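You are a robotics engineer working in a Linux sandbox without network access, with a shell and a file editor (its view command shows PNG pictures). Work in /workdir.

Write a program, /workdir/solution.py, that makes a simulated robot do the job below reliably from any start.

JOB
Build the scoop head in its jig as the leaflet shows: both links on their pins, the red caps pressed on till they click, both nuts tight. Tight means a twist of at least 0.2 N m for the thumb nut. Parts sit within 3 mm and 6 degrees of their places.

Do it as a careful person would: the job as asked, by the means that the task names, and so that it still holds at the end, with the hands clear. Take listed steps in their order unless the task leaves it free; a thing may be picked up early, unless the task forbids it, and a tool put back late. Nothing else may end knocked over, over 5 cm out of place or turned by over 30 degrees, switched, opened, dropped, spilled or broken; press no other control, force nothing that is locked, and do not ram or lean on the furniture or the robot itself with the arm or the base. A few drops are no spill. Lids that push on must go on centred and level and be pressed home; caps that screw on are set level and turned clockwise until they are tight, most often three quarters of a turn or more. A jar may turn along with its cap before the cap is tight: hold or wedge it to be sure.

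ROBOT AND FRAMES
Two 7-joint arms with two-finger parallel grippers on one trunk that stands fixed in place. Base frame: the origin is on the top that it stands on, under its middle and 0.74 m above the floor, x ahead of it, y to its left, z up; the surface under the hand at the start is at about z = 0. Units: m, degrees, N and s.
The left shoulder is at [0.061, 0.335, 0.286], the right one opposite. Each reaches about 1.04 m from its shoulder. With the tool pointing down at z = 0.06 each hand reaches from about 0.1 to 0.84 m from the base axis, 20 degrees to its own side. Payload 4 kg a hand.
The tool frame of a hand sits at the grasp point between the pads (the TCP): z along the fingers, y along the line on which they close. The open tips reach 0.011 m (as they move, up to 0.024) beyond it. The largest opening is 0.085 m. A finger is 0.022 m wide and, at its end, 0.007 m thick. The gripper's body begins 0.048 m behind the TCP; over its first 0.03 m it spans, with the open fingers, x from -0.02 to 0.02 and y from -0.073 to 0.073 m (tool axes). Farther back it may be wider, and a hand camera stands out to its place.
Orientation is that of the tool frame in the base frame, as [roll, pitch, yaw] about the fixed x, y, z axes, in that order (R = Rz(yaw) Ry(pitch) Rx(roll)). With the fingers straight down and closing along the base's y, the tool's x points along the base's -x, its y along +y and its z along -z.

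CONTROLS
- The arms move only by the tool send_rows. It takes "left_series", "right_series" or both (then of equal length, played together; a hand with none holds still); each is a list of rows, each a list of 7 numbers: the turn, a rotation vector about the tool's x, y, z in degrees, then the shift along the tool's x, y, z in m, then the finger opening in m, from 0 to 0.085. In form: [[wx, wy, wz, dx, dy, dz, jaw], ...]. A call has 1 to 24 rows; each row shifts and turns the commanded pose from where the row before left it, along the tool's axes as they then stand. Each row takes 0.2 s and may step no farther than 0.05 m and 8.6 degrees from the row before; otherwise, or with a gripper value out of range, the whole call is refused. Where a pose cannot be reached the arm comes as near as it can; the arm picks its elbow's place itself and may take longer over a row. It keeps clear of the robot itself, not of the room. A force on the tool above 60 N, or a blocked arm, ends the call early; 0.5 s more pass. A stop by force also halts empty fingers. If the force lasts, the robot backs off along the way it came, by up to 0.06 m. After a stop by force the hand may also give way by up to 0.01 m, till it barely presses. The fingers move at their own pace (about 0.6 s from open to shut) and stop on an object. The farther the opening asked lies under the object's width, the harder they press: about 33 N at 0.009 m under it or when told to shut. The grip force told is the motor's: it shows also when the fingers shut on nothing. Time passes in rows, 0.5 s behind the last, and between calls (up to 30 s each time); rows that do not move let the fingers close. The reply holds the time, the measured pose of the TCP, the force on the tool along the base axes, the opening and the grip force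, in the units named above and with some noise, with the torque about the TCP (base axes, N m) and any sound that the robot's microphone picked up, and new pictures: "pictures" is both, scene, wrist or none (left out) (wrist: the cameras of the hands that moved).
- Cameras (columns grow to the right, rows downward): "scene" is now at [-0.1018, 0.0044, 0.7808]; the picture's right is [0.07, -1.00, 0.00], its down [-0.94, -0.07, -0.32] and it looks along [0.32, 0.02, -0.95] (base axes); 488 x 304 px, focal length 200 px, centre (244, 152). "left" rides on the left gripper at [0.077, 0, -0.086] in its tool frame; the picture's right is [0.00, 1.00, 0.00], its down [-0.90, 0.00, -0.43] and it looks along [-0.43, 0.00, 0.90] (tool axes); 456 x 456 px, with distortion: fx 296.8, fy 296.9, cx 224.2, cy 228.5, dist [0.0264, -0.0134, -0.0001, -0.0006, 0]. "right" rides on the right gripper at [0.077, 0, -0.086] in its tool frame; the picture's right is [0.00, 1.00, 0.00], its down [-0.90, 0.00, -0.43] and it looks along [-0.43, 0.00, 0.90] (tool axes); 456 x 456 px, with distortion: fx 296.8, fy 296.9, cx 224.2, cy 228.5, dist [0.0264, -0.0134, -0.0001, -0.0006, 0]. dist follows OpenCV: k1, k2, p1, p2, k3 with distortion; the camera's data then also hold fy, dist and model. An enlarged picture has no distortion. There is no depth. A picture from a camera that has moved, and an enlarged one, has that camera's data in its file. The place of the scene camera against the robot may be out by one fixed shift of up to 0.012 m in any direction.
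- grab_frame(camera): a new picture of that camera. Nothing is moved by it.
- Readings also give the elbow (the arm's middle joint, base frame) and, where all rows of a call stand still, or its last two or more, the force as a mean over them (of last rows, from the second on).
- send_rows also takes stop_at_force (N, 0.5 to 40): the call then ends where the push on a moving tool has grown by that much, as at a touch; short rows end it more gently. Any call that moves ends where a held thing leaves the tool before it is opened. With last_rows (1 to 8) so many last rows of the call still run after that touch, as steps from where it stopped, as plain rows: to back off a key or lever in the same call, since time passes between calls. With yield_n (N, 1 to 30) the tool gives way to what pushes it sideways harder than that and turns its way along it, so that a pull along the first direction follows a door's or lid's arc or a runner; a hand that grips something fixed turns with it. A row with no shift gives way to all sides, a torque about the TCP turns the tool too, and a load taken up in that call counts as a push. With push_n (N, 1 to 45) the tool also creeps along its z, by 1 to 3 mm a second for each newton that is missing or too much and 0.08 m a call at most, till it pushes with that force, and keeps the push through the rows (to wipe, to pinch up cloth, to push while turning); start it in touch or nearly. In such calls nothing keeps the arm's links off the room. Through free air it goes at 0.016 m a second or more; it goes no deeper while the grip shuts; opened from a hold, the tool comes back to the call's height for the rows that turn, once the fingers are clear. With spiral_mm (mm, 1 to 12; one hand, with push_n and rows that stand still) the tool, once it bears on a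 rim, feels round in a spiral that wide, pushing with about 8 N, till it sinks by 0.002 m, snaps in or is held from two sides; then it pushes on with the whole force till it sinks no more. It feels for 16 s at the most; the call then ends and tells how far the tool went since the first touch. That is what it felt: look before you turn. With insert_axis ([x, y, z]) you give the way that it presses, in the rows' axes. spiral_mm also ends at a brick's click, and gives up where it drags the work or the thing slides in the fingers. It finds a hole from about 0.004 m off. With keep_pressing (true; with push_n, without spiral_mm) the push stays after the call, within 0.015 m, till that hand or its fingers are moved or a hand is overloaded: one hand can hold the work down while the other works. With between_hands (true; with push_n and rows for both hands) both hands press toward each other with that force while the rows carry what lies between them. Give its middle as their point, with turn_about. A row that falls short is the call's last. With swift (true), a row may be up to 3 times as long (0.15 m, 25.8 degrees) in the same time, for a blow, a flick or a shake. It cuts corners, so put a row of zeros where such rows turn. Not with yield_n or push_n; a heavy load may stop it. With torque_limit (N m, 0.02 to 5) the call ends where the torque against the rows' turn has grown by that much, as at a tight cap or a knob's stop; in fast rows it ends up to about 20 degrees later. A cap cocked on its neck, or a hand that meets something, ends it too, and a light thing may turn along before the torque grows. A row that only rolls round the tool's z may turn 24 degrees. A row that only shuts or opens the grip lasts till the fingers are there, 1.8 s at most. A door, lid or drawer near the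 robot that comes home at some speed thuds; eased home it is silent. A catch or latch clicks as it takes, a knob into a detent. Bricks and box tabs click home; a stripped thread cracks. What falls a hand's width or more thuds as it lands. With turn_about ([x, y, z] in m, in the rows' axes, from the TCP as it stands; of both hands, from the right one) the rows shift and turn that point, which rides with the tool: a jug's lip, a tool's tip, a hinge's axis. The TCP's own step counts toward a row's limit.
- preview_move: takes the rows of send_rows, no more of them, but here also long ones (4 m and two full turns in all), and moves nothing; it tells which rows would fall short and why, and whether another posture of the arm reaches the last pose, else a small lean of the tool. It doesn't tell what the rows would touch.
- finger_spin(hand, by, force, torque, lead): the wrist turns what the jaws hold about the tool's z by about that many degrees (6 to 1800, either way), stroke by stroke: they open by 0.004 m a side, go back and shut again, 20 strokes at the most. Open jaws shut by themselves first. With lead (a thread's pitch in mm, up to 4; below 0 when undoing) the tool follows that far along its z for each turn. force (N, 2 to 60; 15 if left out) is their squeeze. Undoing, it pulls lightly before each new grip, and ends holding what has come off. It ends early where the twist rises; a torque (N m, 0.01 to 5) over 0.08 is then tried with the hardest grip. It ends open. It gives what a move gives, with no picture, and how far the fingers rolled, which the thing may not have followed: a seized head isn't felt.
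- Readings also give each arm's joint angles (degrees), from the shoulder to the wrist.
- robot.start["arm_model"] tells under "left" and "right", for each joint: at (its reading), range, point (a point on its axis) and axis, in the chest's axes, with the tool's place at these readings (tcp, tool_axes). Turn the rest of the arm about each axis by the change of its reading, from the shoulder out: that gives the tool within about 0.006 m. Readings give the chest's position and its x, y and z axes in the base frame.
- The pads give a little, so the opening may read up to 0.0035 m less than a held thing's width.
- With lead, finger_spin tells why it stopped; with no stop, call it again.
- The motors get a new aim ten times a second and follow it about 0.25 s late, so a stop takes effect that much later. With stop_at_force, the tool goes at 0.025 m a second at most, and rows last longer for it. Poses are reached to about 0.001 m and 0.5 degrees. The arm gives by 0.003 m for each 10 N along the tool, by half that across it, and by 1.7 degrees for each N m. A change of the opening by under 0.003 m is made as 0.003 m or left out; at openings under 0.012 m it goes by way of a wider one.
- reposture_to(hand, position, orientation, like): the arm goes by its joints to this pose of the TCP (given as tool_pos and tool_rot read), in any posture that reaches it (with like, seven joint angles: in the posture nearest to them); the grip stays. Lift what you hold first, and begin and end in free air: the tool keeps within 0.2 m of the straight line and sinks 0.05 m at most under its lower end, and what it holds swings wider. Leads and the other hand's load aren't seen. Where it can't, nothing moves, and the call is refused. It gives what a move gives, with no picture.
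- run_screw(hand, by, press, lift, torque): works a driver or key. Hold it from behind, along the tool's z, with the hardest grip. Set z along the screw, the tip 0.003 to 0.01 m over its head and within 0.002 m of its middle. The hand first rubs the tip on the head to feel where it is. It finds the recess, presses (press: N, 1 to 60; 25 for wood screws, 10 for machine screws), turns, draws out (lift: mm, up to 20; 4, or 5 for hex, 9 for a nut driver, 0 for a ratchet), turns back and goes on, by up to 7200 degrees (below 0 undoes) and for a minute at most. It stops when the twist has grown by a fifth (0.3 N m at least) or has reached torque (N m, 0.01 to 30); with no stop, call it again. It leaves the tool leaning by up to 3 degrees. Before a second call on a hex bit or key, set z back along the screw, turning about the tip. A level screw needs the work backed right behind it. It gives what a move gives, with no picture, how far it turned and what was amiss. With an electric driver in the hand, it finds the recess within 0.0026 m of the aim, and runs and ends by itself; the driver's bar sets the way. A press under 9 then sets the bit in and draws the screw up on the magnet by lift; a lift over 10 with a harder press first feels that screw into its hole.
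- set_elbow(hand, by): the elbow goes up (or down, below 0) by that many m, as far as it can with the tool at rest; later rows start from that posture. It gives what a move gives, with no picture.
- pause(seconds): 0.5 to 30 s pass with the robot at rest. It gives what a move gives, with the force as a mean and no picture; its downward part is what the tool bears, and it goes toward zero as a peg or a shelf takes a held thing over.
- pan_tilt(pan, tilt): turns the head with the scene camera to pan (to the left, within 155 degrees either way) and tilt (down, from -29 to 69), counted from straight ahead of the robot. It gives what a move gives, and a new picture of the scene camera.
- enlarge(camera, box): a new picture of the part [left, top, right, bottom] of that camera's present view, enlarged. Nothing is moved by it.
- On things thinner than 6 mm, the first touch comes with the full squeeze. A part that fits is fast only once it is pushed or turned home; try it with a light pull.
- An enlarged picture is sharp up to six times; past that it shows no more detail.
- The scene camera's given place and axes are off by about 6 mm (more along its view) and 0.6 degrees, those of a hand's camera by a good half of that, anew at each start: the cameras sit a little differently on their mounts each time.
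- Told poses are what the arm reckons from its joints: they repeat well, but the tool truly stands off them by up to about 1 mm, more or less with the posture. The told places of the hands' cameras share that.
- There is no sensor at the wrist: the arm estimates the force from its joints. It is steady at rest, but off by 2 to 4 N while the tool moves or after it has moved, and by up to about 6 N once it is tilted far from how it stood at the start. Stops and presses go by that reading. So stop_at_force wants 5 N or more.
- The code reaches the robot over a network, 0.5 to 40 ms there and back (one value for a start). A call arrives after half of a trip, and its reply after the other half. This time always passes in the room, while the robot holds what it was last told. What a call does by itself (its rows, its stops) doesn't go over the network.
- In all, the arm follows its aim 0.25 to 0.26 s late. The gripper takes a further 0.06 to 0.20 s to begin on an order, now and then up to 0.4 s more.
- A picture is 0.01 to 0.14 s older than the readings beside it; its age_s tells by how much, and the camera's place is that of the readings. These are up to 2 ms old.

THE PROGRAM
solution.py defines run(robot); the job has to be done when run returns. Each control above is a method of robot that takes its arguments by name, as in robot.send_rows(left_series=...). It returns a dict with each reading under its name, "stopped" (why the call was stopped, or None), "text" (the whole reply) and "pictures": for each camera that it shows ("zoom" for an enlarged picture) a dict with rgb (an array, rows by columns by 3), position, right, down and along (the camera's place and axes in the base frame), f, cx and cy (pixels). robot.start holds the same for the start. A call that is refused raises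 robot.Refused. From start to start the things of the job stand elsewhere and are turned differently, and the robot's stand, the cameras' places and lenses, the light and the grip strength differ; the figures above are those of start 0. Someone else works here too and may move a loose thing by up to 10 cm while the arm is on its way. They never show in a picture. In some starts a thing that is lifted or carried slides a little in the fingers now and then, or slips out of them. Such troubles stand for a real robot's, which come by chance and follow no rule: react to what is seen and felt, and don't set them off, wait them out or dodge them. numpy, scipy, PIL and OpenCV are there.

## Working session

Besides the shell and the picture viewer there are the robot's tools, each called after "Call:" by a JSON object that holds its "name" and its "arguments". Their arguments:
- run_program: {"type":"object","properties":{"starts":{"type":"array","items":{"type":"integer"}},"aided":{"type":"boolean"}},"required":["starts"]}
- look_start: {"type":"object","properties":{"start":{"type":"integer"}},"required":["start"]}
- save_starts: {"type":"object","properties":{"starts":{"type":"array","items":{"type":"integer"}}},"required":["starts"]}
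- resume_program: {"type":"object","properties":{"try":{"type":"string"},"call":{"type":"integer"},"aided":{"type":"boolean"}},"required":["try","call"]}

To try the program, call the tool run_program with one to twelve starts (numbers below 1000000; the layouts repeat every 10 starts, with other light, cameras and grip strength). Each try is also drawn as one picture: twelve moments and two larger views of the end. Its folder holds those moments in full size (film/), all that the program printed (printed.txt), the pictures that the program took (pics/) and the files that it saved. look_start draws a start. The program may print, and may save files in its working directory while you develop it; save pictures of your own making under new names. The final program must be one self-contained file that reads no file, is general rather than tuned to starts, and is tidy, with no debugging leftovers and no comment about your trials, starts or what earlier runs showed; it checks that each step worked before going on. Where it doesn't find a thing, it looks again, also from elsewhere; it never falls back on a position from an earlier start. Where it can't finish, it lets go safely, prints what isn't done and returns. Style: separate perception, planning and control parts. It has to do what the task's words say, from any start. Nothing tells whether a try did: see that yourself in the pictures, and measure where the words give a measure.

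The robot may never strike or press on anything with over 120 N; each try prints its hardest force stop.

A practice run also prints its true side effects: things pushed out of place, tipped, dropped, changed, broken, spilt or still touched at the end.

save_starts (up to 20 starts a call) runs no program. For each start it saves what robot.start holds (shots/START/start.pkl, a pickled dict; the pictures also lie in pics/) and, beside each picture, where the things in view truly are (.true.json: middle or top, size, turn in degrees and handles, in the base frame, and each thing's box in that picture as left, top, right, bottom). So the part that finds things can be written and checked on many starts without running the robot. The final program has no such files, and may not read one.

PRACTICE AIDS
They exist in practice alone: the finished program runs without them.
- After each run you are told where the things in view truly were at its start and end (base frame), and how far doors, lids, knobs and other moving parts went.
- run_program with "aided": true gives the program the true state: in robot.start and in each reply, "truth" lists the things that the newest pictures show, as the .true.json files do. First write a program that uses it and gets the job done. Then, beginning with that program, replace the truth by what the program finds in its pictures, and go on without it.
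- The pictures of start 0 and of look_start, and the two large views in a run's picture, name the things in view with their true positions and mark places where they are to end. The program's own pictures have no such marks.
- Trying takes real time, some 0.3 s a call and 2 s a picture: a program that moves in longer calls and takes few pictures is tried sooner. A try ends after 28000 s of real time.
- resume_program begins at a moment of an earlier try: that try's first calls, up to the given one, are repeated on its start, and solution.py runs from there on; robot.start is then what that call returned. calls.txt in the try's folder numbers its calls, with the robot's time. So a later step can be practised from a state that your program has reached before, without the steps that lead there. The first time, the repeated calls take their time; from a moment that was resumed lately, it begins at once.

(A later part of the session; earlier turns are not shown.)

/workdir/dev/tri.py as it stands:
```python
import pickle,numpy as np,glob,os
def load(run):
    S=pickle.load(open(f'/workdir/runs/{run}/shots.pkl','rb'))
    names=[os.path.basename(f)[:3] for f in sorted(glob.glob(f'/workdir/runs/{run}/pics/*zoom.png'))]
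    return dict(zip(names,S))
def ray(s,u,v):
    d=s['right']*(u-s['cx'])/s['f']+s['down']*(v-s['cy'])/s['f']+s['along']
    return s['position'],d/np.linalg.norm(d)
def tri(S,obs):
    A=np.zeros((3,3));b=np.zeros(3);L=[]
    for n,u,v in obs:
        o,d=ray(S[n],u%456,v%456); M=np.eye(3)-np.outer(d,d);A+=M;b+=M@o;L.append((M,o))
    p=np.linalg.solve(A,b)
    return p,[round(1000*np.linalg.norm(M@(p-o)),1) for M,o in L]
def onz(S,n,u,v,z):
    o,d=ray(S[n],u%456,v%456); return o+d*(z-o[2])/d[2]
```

View /workdir/pics/a.png

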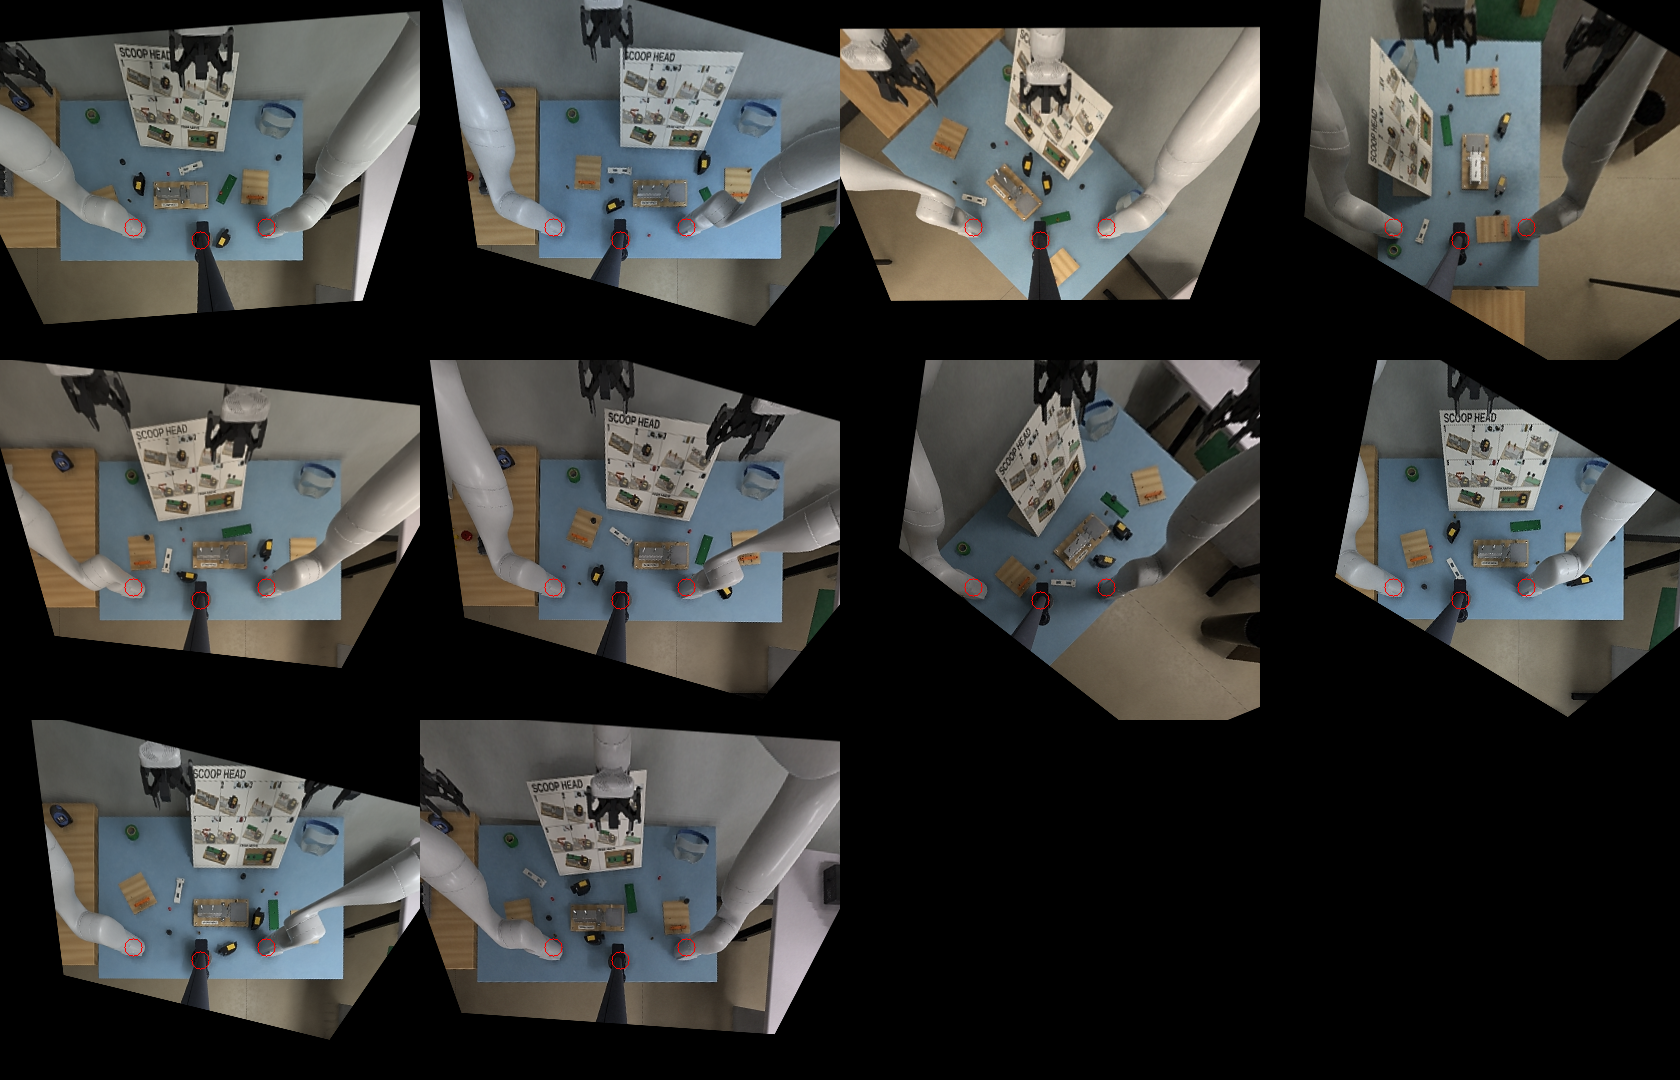

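View /workdir/pics/b.png

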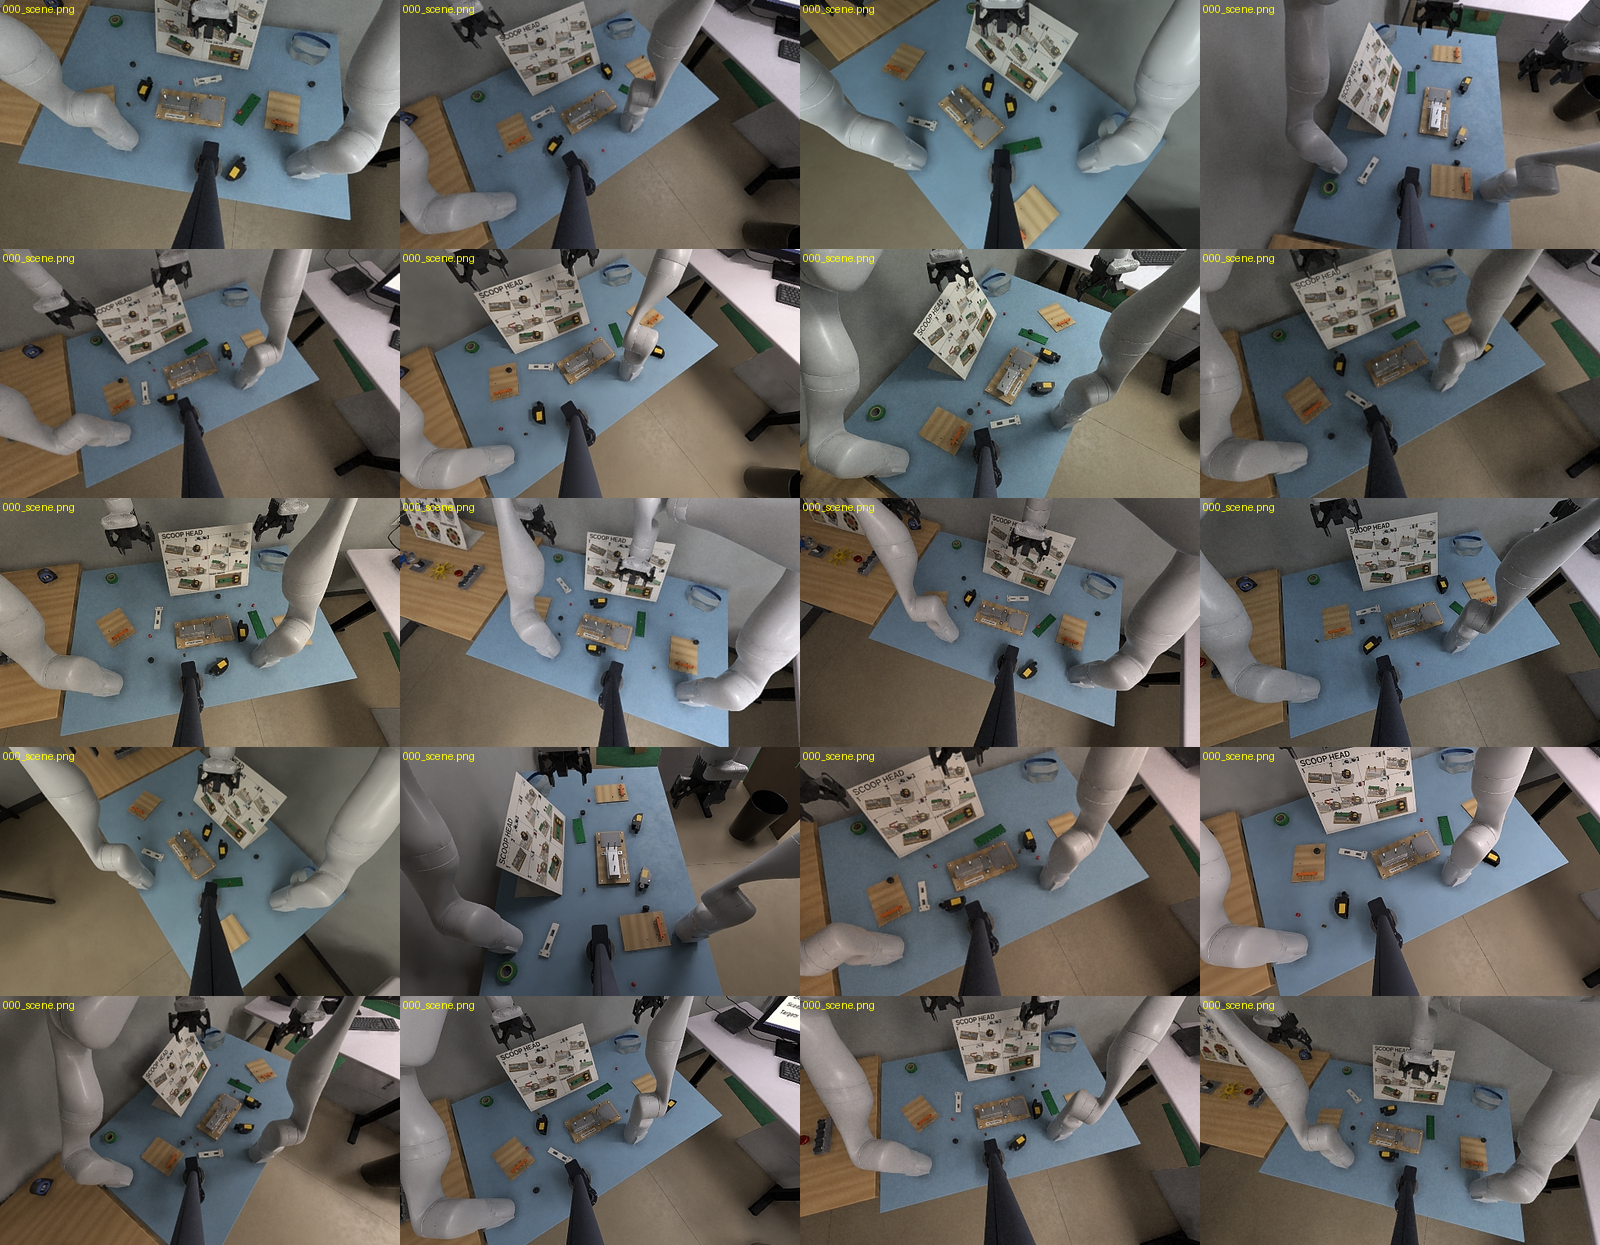

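```bash
cd /workdir; ls; ls dev runs shots | head -80; cat dev/base.py
```

```text
dev
pics
runs
shots
solution.py
start0
dev:
base.py
jigfit.pkl
jigfit2.pkl
m_jig.py
m_jig2.py
m_parts.py
m_parts2.py
meas.py
mont.py
tri.py

runs:
002_start1
003_start0
004_start0
005_start0
006_start0
007_start0
008_start0
009_start0

shots:
0
1
10
11
12
13
14
15
16
17
18
19
2
20
21
22
23
24
25
26
27
28
29
3
4
5
6
7
8
9
import numpy as np, cv2, math, pickle
from scipy.spatial.transform import Rotation as Rot
CAMP=np.array([0.077,0,-0.086]); CAMZ=np.array([-0.431,0,0.902])
CAMR=np.array([[0,1,0],[-0.902,0,-0.431],[-0.431,0,0.902]]).T
def down(yaw):
    return Rot.from_euler('xyz',[180,0,yaw],degrees=True).as_matrix()
def rpy(R): return Rot.from_matrix(R).as_euler('xyz',degrees=True).tolist()
def ry(a): return Rot.from_euler('y',a,degrees=True).as_matrix()
def rz(a): return Rot.from_euler('z',a,degrees=True).as_matrix()
def rx(a): return Rot.from_euler('x',a,degrees=True).as_matrix()
SHOTS=[]
LAST={}
def goto(robot,hand,p,R):
    try:
        r=robot.reposture_to(hand=hand,position=list(map(float,p)),orientation=rpy(R))
    except robot.Refused as e:
        print('refused',p,e); return None
    r=robot.pause(seconds=0.5)
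    LAST.update(r)
    if r['stopped']: print(r['text'])
    return r
def look(robot,hand,target,dist,R,off=10):
    d=np.array([-math.sin(math.radians(off)),0,math.cos(math.radians(off))])
    return goto(robot,hand,np.array(target)-R@(CAMP+d*dist),R)
def zoom(robot,hand,target,half,tag=''):
    p=np.array(LAST[hand+'_tool_pos']); R=Rot.from_euler('xyz',LAST[hand+'_tool_rot'],degrees=True).as_matrix()
    c=CAMR.T@(R.T@(np.array(target)-p)-CAMP)
    u,v=224.2+296.8*c[0]/c[2],228.5+296.8*c[1]/c[2]; h=min(228,max(38,296.8*half/c[2]))
    u=np.clip(u,h,456-h); v=np.clip(v,h,456-h)
    r=robot.enlarge(camera=hand,box=[int(u-h),int(v-h),int(u-h)+int(2*h),int(v-h)+int(2*h)])
    z=dict(r['pictures']['zoom']); z.update(tag=tag,hand=hand,tool_pos=p,tool_R=R,joints=LAST[hand+'_joint angles'],keys=list(r.keys()))
    SHOTS.append(z)
    return z
def dump():
    pickle.dump(SHOTS,open('shots.pkl','wb'))
def pose(hand):
    return np.array(LAST[hand+'_tool_pos']),Rot.from_euler('xyz',LAST[hand+'_tool_rot'],degrees=True).as_matrix()
def rows_to(p0,R0,p1,R1,jaw,step=0.045):
    w=Rot.from_matrix(R0.T@R1).as_rotvec(); n=max(1,int(np.ceil(max(np.linalg.norm(p1-p0)/step,np.degrees(np.linalg.norm(w))/8))))
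    rows=[];R=R0
    for i in range(n):
        rows.append([*np.degrees(w/n),*(R.T@(p1-p0)/n),jaw]);R=R@Rot.from_rotvec(w/n).as_matrix()
    return [[float(x) for x in r] for r in rows]
def send(robot,hand,rows,**k):
    for i in range(0,len(rows),24):
        r=robot.send_rows(**{hand+'_series':rows[i:i+24]},**k);LAST.update(r)
        if r['stopped']: print('STOP',r['stopped']);break
    return r
def mv(robot,hand,p,R,jaw=0.085,say=True,**k):
    p=np.array(p,float);r=send(robot,hand,rows_to(*pose(hand),p,R,jaw),**k)
    a,B=pose(hand)
    if say:print(hand,'t',r['time'],p.round(3),'err',((a-p)*1000).round(1),np.degrees(Rot.from_matrix(B@R.T).as_rotvec()).round(1),'q',r[hand+'_joint angles'],'F',r[hand+'_force'])
    return r
def lookp(target,dist,R,off=10):
    d=np.array([-math.sin(math.radians(off)),0,math.cos(math.radians(off))])
    return np.array(target)-R@(CAMP+d*dist)
```

```bash
cd /workdir; cat dev/meas.py; cat dev/m_jig*.py | head -150; cat shots/0/pics/000_scene.true.json | head -c 5000
```

```text
"""offline parametric edge fitting (mm units)"""
import numpy as np, cv2, pickle
from scipy.spatial.transform import Rotation as Rot
from scipy.optimize import least_squares
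from scipy import ndimage as ndi
from tri import load
class M:
    def __init__(s,cam): s.P=[];s.T=[];s.tag=[];s.sol=[];s.cam=cam
    def line(s,a,b,n,tag=''):
        a=np.array(a,float);b=np.array(b,float);t=(np.arange(n)+.5)/n*.9+.05
        s.P.append(a+t[:,None]*(b-a));s.T.append(np.tile((b-a)/np.linalg.norm(b-a),(n,1)));s.tag+= [tag]*n
    def poly(s,pts,z,n,tag='',closed=True):
        k=len(pts)
        for i in range(k if closed else k-1): s.line((*pts[i],z),(*pts[(i+1)%k],z),n,tag)
    def rect(s,x0,x1,y0,y1,z,n,tag=''): s.poly([(x0,y0),(x1,y0),(x1,y1),(x0,y1)],z,n,tag)
    def circle(s,x,y,r,z,n=24,tag=''):
        a=np.arange(n)*2*np.pi/n
        s.P.append(np.c_[x+r*np.cos(a),y+r*np.sin(a),np.full(n,z)]);s.T.append(np.c_[-np.sin(a),np.cos(a),0*a]);s.tag+=[tag]*n
    def sides(s,x,y,r,z0,z1,n=12,tag=''):
        d=s.cam[:2]-[x,y];L=np.linalg.norm(d);a=np.arctan2(d[1],d[0]);b=np.arccos(min(.99,r/L))
        for q in (a+b,a-b): s.line((x+r*np.cos(q),y+r*np.sin(q),z0),(x+r*np.cos(q),y+r*np.sin(q),z1),n,tag)
    def solid(s,pts,z0,z1):
        p=np.array(pts,float);e=np.roll(p,-1,0)-p;n=np.c_[e[:,1],-e[:,0]];n/=np.linalg.norm(n,axis=1)[:,None]
        if (n[0]@(p.mean(0)-p[0]))>0:n=-n
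        A=np.r_[np.c_[n,0*n[:,0]],[[0,0,1],[0,0,-1]]];b=np.r_[(n*p).sum(1),z1,-z0];s.sol.append((A,b-0.15))
    def boxsolid(s,x0,x1,y0,y1,z0,z1): s.solid([(x0,y0),(x1,y0),(x1,y1),(x0,y1)],z0,z1)
    def cylsolid(s,x,y,r,z0,z1):
        a=np.arange(16)*np.pi/8;s.solid(np.c_[x+r*np.cos(a),y+r*np.sin(a)],z0,z1)
    def box(s,x0,x1,y0,y1,z0,z1,n,tag='',bottom=True):
        s.rect(x0,x1,y0,y1,z1,n,tag);s.boxsolid(x0,x1,y0,y1,z0,z1)
        if bottom:s.rect(x0,x1,y0,y1,z0,n,tag+'_b')
    def done(s):
        s.P=np.concatenate(s.P);s.T=np.concatenate(s.T);s.tag=np.array(s.tag);return s
    def visible(s):
        v=np.ones(len(s.P),bool);D=s.cam-s.P
        for A,b in s.sol:
            num=b-s.P@A.T;den=D@A.T
            with np.errstate(all='ignore'): t=num/den
            lo=np.where(den<0,t,-np.inf).max(1).clip(0);hi=np.where(den>0,t,np.inf).min(1).clip(None,1)
            v&=~(lo<hi)
        return v
def campose(sh,he,corr=None,src='cam'):
    Rc=np.array([sh['right'],sh['down'],sh['along']]).T;U,_,V=np.linalg.svd(Rc);Rc=U@V;p=sh['position']*1000
    p=p+Rc@he[:3];Rc=Rc@Rot.from_rotvec(he[3:6]/1000).as_matrix()
    if corr is not None:
        p=p+corr[:3];Rc=Rot.from_rotvec(corr[3:]/1000).as_matrix()@Rc
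    return p,Rc
def proj(sh,p,Rc,X,intr=(0,0,0)):
    c=(X-p)@Rc;f=sh['f']*(1+intr[0]/1000)
    return np.c_[sh['cx']+f*c[:,0]/c[:,2]+intr[1],sh['cy']+f*c[:,1]/c[:,2]+intr[2]]
def prep(sh):
    if 'img' not in sh: sh['img']=cv2.GaussianBlur(np.sqrt(sh['rgb'].astype(np.float32))*16,(0,0),0.7)
    return sh['img']
def search(sh,uv,nrm,w):
    img=prep(sh);d=np.arange(-w-1,w+1.01,.5);tg=np.c_[-nrm[:,1],nrm[:,0]];acc=0
    for k in(-1.5,0,1.5):
        q=(uv+k*tg)[:,None]+d[None,:,None]*nrm[:,None]
        acc=acc+cv2.remap(img,q[...,0].astype(np.float32),q[...,1].astype(np.float32),cv2.INTER_CUBIC,borderMode=cv2.BORDER_REPLICATE)/3
    g=np.linalg.norm(acc[:,2:]-acc[:,:-2],axis=2);d=d[1:-1]
    pk=(g[:,1:-1]>=g[:,:-2])&(g[:,1:-1]>g[:,2:])
    sc=np.where(pk,g[:,1:-1]*np.exp(-.5*(d[1:-1]/(.6*w))**2),0);i=sc.argmax(1)+1;r=np.arange(len(uv))
    a,b,c=g[r,i-1],g[r,i],g[r,i+1];off=d[i]+.5*.5*(a-c)/np.minimum(a-2*b+c,-1e-6)
    return off,np.where(sc.max(1)>0,b,0)
def place(pose):
    return np.array([pose[0],pose[1],pose[2]]),Rot.from_euler('xyz',[pose[4],pose[5],pose[3]],degrees=True).as_matrix()
def fit(shots,model,D,free,pose,he,fit_he=False,corr_sig=(0.4,1.0),ws=(12,8,5,3,2),groups=None,posefree=(0,1,3),intr_free=(),wtag=None,intr=None,verbose=True,corr0=None):
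    groups=groups if groups is not None else list(range(len(shots)));G=max(groups)+1
    D=dict(D);pose=np.array(pose,float);he=np.array(he,float);corr=np.zeros((G,6)) if corr0 is None else corr0.copy();intr=np.zeros(3) if intr is None else np.array(intr,float)
    def unpack(x):
        d=dict(D);d.update(zip(free,x));k=len(free);po=pose.copy();po[list(posefree)]=x[k:k+len(posefree)];k+=len(posefree)
        h=x[k:k+6] if fit_he else he;k+=6*fit_he;it=intr.copy();it[list(intr_free)]=x[k:k+len(intr_free)];k+=len(intr_free)
        return d,po,h,it,x[k:].reshape(G,6)
    def geo(i,d,po,h,it,co):
        sh=shots[i];p,Rc=campose(sh,h,co[groups[i]]);o,R=place(po);m=model(d,R.T@(p-o));X=m.P@R.T+o
        return m,X,R,p,Rc,proj(sh,p,Rc,X,it)
    x=np.r_[[D[k] for k in free],pose[list(posefree)],he if fit_he else [],intr[list(intr_free)],corr.ravel()]
    for w in ws:
        st=unpack(x);obs=[]
        for i,sh in enumerate(shots):
            m,X,R,p,Rc,uv=geo(i,*st);t=proj(sh,p,Rc,X+m.T@R.T*.1,st[3])-uv;L=np.linalg.norm(t,axis=1);t/=L[:,None];n=np.c_[-t[:,1],t[:,0]]
            ok=m.visible()&(uv>4).all(1)&(uv<451).all(1)&(L>0.25*L.max())
            idx=np.where(ok)[0];ww=max(2,w*sh['f']/700)
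            off,g=search(sh,uv[idx],n[idx],ww);k=g>3;idx=idx[k]
            wt=np.minimum(g[k]/12,1)*(np.array([wtag.get(t,1) for t in m.tag[idx]]) if wtag else 1)
            obs.append((idx,uv[idx]+off[k,None]*n[idx],n[idx],wt,m.tag[idx]))
        def res_i(i,st):
            idx,q,n,wt,_=obs[i];return ((geo(i,*st)[5][idx]-q)*n).sum(1)
        for it in range(4):
            st=unpack(x);r0=[res_i(i,st) for i in range(len(shots))];ng=len(x)-6*G
            offs=np.cumsum([0]+[len(r) for r in r0]);J=np.zeros((offs[-1],len(x)))
            for j in range(ng):
                y=x.copy();y[j]+=.01;s2=unpack(y);J[:,j]=(np.concatenate([res_i(i,s2) for i in range(len(shots))])-np.concatenate(r0))/.01
            for j in range(6):
                y=x.copy();y[ng+j::6]+=.01;s2=unpack(y)
                for i in range(len(shots)):J[offs[i]:offs[i+1],ng+6*groups[i]+j]=(res_i(i,s2)-r0[i])/.01
            r=np.concatenate(r0);sc=np.concatenate([np.full(len(r0[i]),max(.5,w*shots[i]['f']/700/4)) for i in range(len(shots))])
            W=np.concatenate([o[3] for o in obs])/(1+(r/sc)**2)/1.0**2
            pr=np.r_[np.zeros(ng),np.tile([corr_sig[0]**-2]*3+[corr_sig[1]**-2]*3,G)]
            H=J.T@(J*W[:,None])+np.diag(pr+1e-2);x=x-np.linalg.solve(H,J.T@(W*r)+pr*x)
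        if verbose:print('w',w,'n',len(r),'med',np.median(abs(r)).round(3))
    st=unpack(x);sd=np.sqrt(np.diag(np.linalg.inv(H)))
    ims=[]
    for i,sh in enumerate(shots):
        m,X,R,p,Rc,uv=geo(i,*st);im=cv2.resize(sh['rgb'],None,fx=2,fy=2,interpolation=cv2.INTER_CUBIC);im=(255*(im/255.)**.7).astype(np.uint8)
        for u in uv[m.visible()]:
            if abs(u).max()<2000: cv2.circle(im,(int((u[0]*2+.5)*16),int((u[1]*2+.5)*16)),14,(255,0,255),-1,cv2.LINE_AA,4)
        ims.append(im)
    tags=np.concatenate([o[4] for o in obs])
    if verbose:
        print({k:(round(st[0][k],2),round(sd[j],2)) for j,k in enumerate(free)});print('pose',st[1].round(2),'he',np.round(st[2],2),'intr',st[3].round(2))
        print({str(t):round(float(np.median(abs(r[tags==t]))),2) for t in np.unique(tags)})
    return (*st,ims)
def sheet(ims,out,c=2):
    ims=list(ims)
    while len(ims)%c: ims.append(ims[0]*0)
    cv2.imwrite(out,np.vstack([np.hstack(ims[i:i+c]) for i in range(0,len(ims),c)])[...,::-1])
from meas import *
np.set_printoptions(precision=2,suppress=True,linewidth=160,legacy='1.25')
S=load('005_start0');shots=list(S.values())
D=dict(bx0=-163,bx1=104,by0=-66,by1=66,bz=14,lx0=-126,lx1=-45.5,ly0=-61,ly1=-44,px0=14,px1=95,py=46,pz=19,qx0=-150,qx1=12.8,qy=25.5,qz=20,kx0=-146,kx1=-33,ky=20,kz=50,
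 tx0=-31,tx1=-13.5,ty=45,tz=24,pvy=14,pvr=3,pvz=76,pvt=2.2,s1=-75.7,s2=-125.5,sr=3,sz=95.5,st=2.2,gx=42.4,gy=52.6,gr=5,gz=36,gt=3.5)
def jig(d,cam):
    m=M(cam);g=type('g',(),d)
    m.box(g.bx0,g.bx1,g.by0,g.by1,0,g.bz,30,'board',bottom=False)
    m.rect(g.lx0,g.lx1,g.ly0,g.ly1,g.bz+.1,20,'label')
    m.box(g.px0,g.px1,-g.py,g.py,g.bz,g.pz,25,'pad')
    m.box(g.qx0,g.qx1,-g.qy,g.qy,g.bz,g.qz,25,'plate')
    m.box(g.kx0,g.kx1,-g.ky,g.ky,g.qz,g.kz,25,'block',bottom=False)
    for s in(1,-1):
        m.box(g.tx0,g.tx1,*sorted((s*g.qy,s*g.ty)),g.bz,g.tz,6,'tab',bottom=False)
        m.sides(0,s*g.pvy,g.pvr,g.qz,g.pvz-2,25,'pv');m.circle(0,s*g.pvy,g.pvt,g.pvz,16,'pvt');m.cylsolid(0,s*g.pvy,g.pvr,g.qz,g.pvz-1)
        m.sides(g.gx,s*g.gy,g.gr,g.bz,g.gz-2,10,'peg');m.circle(g.gx,s*g.gy,g.gt,g.gz,16,'pegt');m.cylsolid(g.gx,s*g.gy,g.gr,g.bz,g.gz-2)
    for x in(g.s1,g.s2):
        m.sides(x,0,g.sr,g.kz,g.sz-2,25,'stud');m.circle(x,0,g.st,g.sz,16,'studt');m.cylsolid(x,0,g.sr,g.kz,g.sz-1)
    return m.done()
if __name__=='__main__':
    gr=[i//3 for i in range(len(shots))]
    r=fit(shots,jig,D,[],[227.7,73.9,0,-90.15,0,0],np.zeros(6),fit_he=True,corr_sig=(.02,.05),ws=(14,10,6),groups=gr,posefree=(0,1,2,3))
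    r=fit(shots,jig,D,[k for k in D if k not in('bz',)],r[1],r[2],fit_he=True,corr_sig=(.3,.7),ws=(5,4,3,2,1.5),groups=gr,posefree=(0,1,2,3),intr_free=(0,))
    print(r[4]);pickle.dump(r[:5],open('jigfit.pkl','wb'))
    sheet([r[5][i] for i in (0,23,22,29)],'/workdir/pics/a.png')
from m_jig import *
r=pickle.load(open('jigfit.pkl','rb'));k=125/101.91
D={a:(14+(b-14)*k if a.endswith('z') else b*k) for a,b in r[0].items()}
S=load('007_start0');shots=[s for s in S.values() if s['tag'] in('jig','B')];gr=[i//2 for i in range(len(shots))]
r=fit(shots,jig,D,[],[227.9,75.8,1.6,-89.8,0,0],[2.5,1.4,1,-2.6,-1,-5.4],fit_he=True,corr_sig=(.02,.05),ws=(8,5),groups=gr,posefree=(0,1,2,3))
r=fit(shots,jig,D,[k for k in D if k not in('bz',)],r[1],r[2],fit_he=True,corr_sig=(.3,.7),ws=(3,2,1.5),groups=gr,posefree=(0,1,2,3),intr_free=(0,))
print(r[4]);pickle.dump(r[:5],open('jigfit2.pkl','wb'))
{"time_s": 0.0, "things": [{"name": "scoop jaw", "centre": [0.278, 0.311, 0.029], "size": [0.046, 0.101, 0.058], "yaw": -98.0, "tilt": 0, "foot_top_z": [0.0, 0.058], "box": [174, 110, 190, 135]}, {"name": "scoop jaw", "centre": [0.003, -0.108, 0.029], "size": [0.046, 0.101, 0.058], "yaw": -117.0, "tilt": 0, "foot_top_z": [0.0, 0.058], "box": [267, 180, 287, 205]}, {"name": "link", "centre": [0.212, -0.262, 0.019], "size": [0.084, 0.013, 0.008], "yaw": -94.0, "tilt": 0, "foot_top_z": [0.015, 0.023], "box": [306, 143, 327, 149]}, {"name": "slider", "centre": [0.367, 0.056, 0.009], "size": [0.038, 0.12, 0.018], "yaw": -160.0, "tilt": 0, "foot_top_z": [0.0, 0.018], "box": [228, 103, 256, 117]}, {"name": "cover plate", "centre": [0.258, -0.123, 0.004], "size": [0.046, 0.148, 0.008], "yaw": -117.0, "tilt": 0, "foot_top_z": [0.0, 0.008], "box": [269, 119, 295, 151]}, {"name": "pin cap", "centre": [0.336, 0.169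, 0.007], "size": [0.014, 0.014, 0.014], "yaw": -156.0, "tilt": 0, "foot_top_z": [0.0, 0.015]}, {"name": "thumb nut", "centre": [0.394, 0.396, 0.009], "size": [0.027, 0.027, 0.018], "yaw": -18.0, "tilt": 0, "foot_top_z": [0.0, 0.018], "box": [165, 96, 171, 102]}, {"name": "pin cap", "centre": [0.236, -0.092, 0.015], "size": [0.014, 0.014, 0.014], "yaw": 13.0, "tilt": 0, "foot_top_z": [0.008, 0.023]}, {"name": "thumb nut", "centre": [0.413, -0.381, 0.009], "size": [0.027, 0.027, 0.018], "yaw": -111.0, "tilt": 0, "foot_top_z": [0.0, 0.018], "box": [338, 103, 345, 109]}, {"name": "scoop leaflet", "centre": [0.559, 0.092, 0.133], "size": [0.42, 0.193, 0.265], "yaw": -94.0, "tilt": 0, "foot_top_z": [0.0, 0.265], "box": [182, 6, 296, 97]}, {"name": "parts board", "centre": [0.181, 0.483, 0.009], "size": [0.13, 0.17, 0.017], "yaw": -70.0, "tilt": 0, "foot_top_z": [0.0, 0.017], "box": [123, 121, 155, 142]}, {"name": "insulating tape", "centre": [0.622, 0.545, 0.01], "size": [0.062, 0.062, 0.019], "yaw": -90.0, "tilt": 0, "foot_top_z": [0.0, 0.019], "box": [140, 51, 154, 64]}]}
```

View /workdir/start0/pics/000_scene.png

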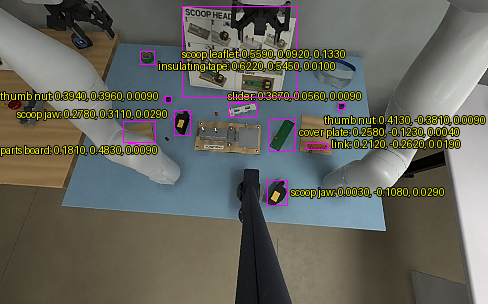

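```bash
cd /workdir; cat dev/tri.py dev/mont.py; ls runs/00*/ | head -80; ls pics; python3 - <<'E'
import pickle
for r in ('005','006','007'):
    S=pickle.load(open(f'runs/{r}_start0/shots.pkl','rb'))
    print(r,len(S),[s['tag'] for s in S])
E
```

```text
import pickle,numpy as np,glob,os
def load(run):
    S=pickle.load(open(f'/workdir/runs/{run}/shots.pkl','rb'))
    names=[os.path.basename(f)[:3] for f in sorted(glob.glob(f'/workdir/runs/{run}/pics/*zoom.png'))]
    return dict(zip(names,S))
def ray(s,u,v):
    d=s['right']*(u-s['cx'])/s['f']+s['down']*(v-s['cy'])/s['f']+s['along']
    return s['position'],d/np.linalg.norm(d)
def tri(S,obs):
    A=np.zeros((3,3));b=np.zeros(3);L=[]
    for n,u,v in obs:
        o,d=ray(S[n],u%456,v%456); M=np.eye(3)-np.outer(d,d);A+=M;b+=M@o;L.append((M,o))
    p=np.linalg.solve(A,b)
    return p,[round(1000*np.linalg.norm(M@(p-o)),1) for M,o in L]
def onz(S,n,u,v,z):
    o,d=ray(S[n],u%456,v%456); return o+d*(z-o[2])/d[2]
import sys,glob
from PIL import Image, ImageDraw
def mont(files,out,cols=3,rot=False,size=None,label=True):
    ims=[Image.open(f).convert('RGB') for f in files]
    if rot: ims=[i.rotate(180) for i in ims]
    if size: ims=[i.resize((size,int(size*i.size[1]/i.size[0])),Image.LANCZOS) for i in ims]
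    w=max(i.size[0] for i in ims);h=max(i.size[1] for i in ims)
    W=Image.new('RGB',(w*cols,h*((len(ims)+cols-1)//cols)))
    for k,i in enumerate(ims):
        if label: ImageDraw.Draw(i).text((3,3),files[k].split('/')[-1],fill=(255,255,0))
        W.paste(i,((k%cols)*w,(k//cols)*h))
    W.save(out)
if __name__=='__main__':
    import argparse
    p=argparse.ArgumentParser();p.add_argument('files',nargs='+');p.add_argument('-o',default='pics/a.png');p.add_argument('-c',type=int,default=3);p.add_argument('-r',action='store_true');p.add_argument('-s',type=int)
    a=p.parse_args();mont(a.files,a.o,a.c,a.r,a.s)
runs/002_start1/:
pics

runs/003_start0/:
calls.txt
film
film.png
pics
printed.txt
solution.py

runs/004_start0/:
calls.txt
film
film.png
pics
printed.txt
solution.py

runs/005_start0/:
calls.txt
film
film.png
pics
printed.txt
shots.pkl
solution.py

runs/006_start0/:
calls.txt
film
film.png
pics
printed.txt
shots.pkl
solution.py

runs/007_start0/:
calls.txt
film
film.png
pics
printed.txt
shots.pkl
solution.py

runs/008_start0/:
calls.txt
film
film.png
pics
printed.txt
solution.py

runs/009_start0/:
calls.txt
film
film.png
pics
printed.txt
q.pkl
solution.py
a.png
b.png
005 30 ['jig', 'A', 'B', 'jig', 'A', 'B', 'jig', 'A', 'B', 'jig', 'A', 'B', 'jig', 'A', 'B', 'jig', 'A', 'B', 'jig', 'A', 'B', 'jig', 'A', 'B', 'jig', 'A', 'B', 'jig', 'A', 'B']
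006 25 ['slider', 'slider', 'slider', 'slider', 'slider', 'slider', 'cover', 'cover', 'cover', 'cover', 'cover', 'link', 'link', 'link', 'link', 'link', 'nut', 'nut', 'cap', 'cap', 'jawL', 'jawL', 'jawL', 'jawL', 'bush']
007 28 ['jig', 'B', 'jig', 'B', 'jig', 'B', 'jig', 'B', 'jig', 'B', 'jig', 'B', 'jig', 'B', 'jig', 'B', 'jig', 'B', 'jig', 'B', 'jig', 'B', 'grip', 'grip', 'grip', 'grip', 'grip', 'grip']
```

```bash
cd /workdir; python3 dev/mont.py $(ls runs/006_start0/pics/*zoom.png | awk 'NR==1||NR==3||NR==7||NR==12||NR==14||NR==17||NR==19||NR==21||NR==22||NR==23||NR==24||NR==25') -c 4 -s 400 -o pics/a.png; python3 dev/mont.py $(ls runs/007_start0/pics/*zoom.png | awk 'NR==1||NR==3||NR==5||NR==6||NR==9||NR==10||NR==23||NR==25') -c 4 -s 400 -o pics/b.png
```

```text
(no output)
```

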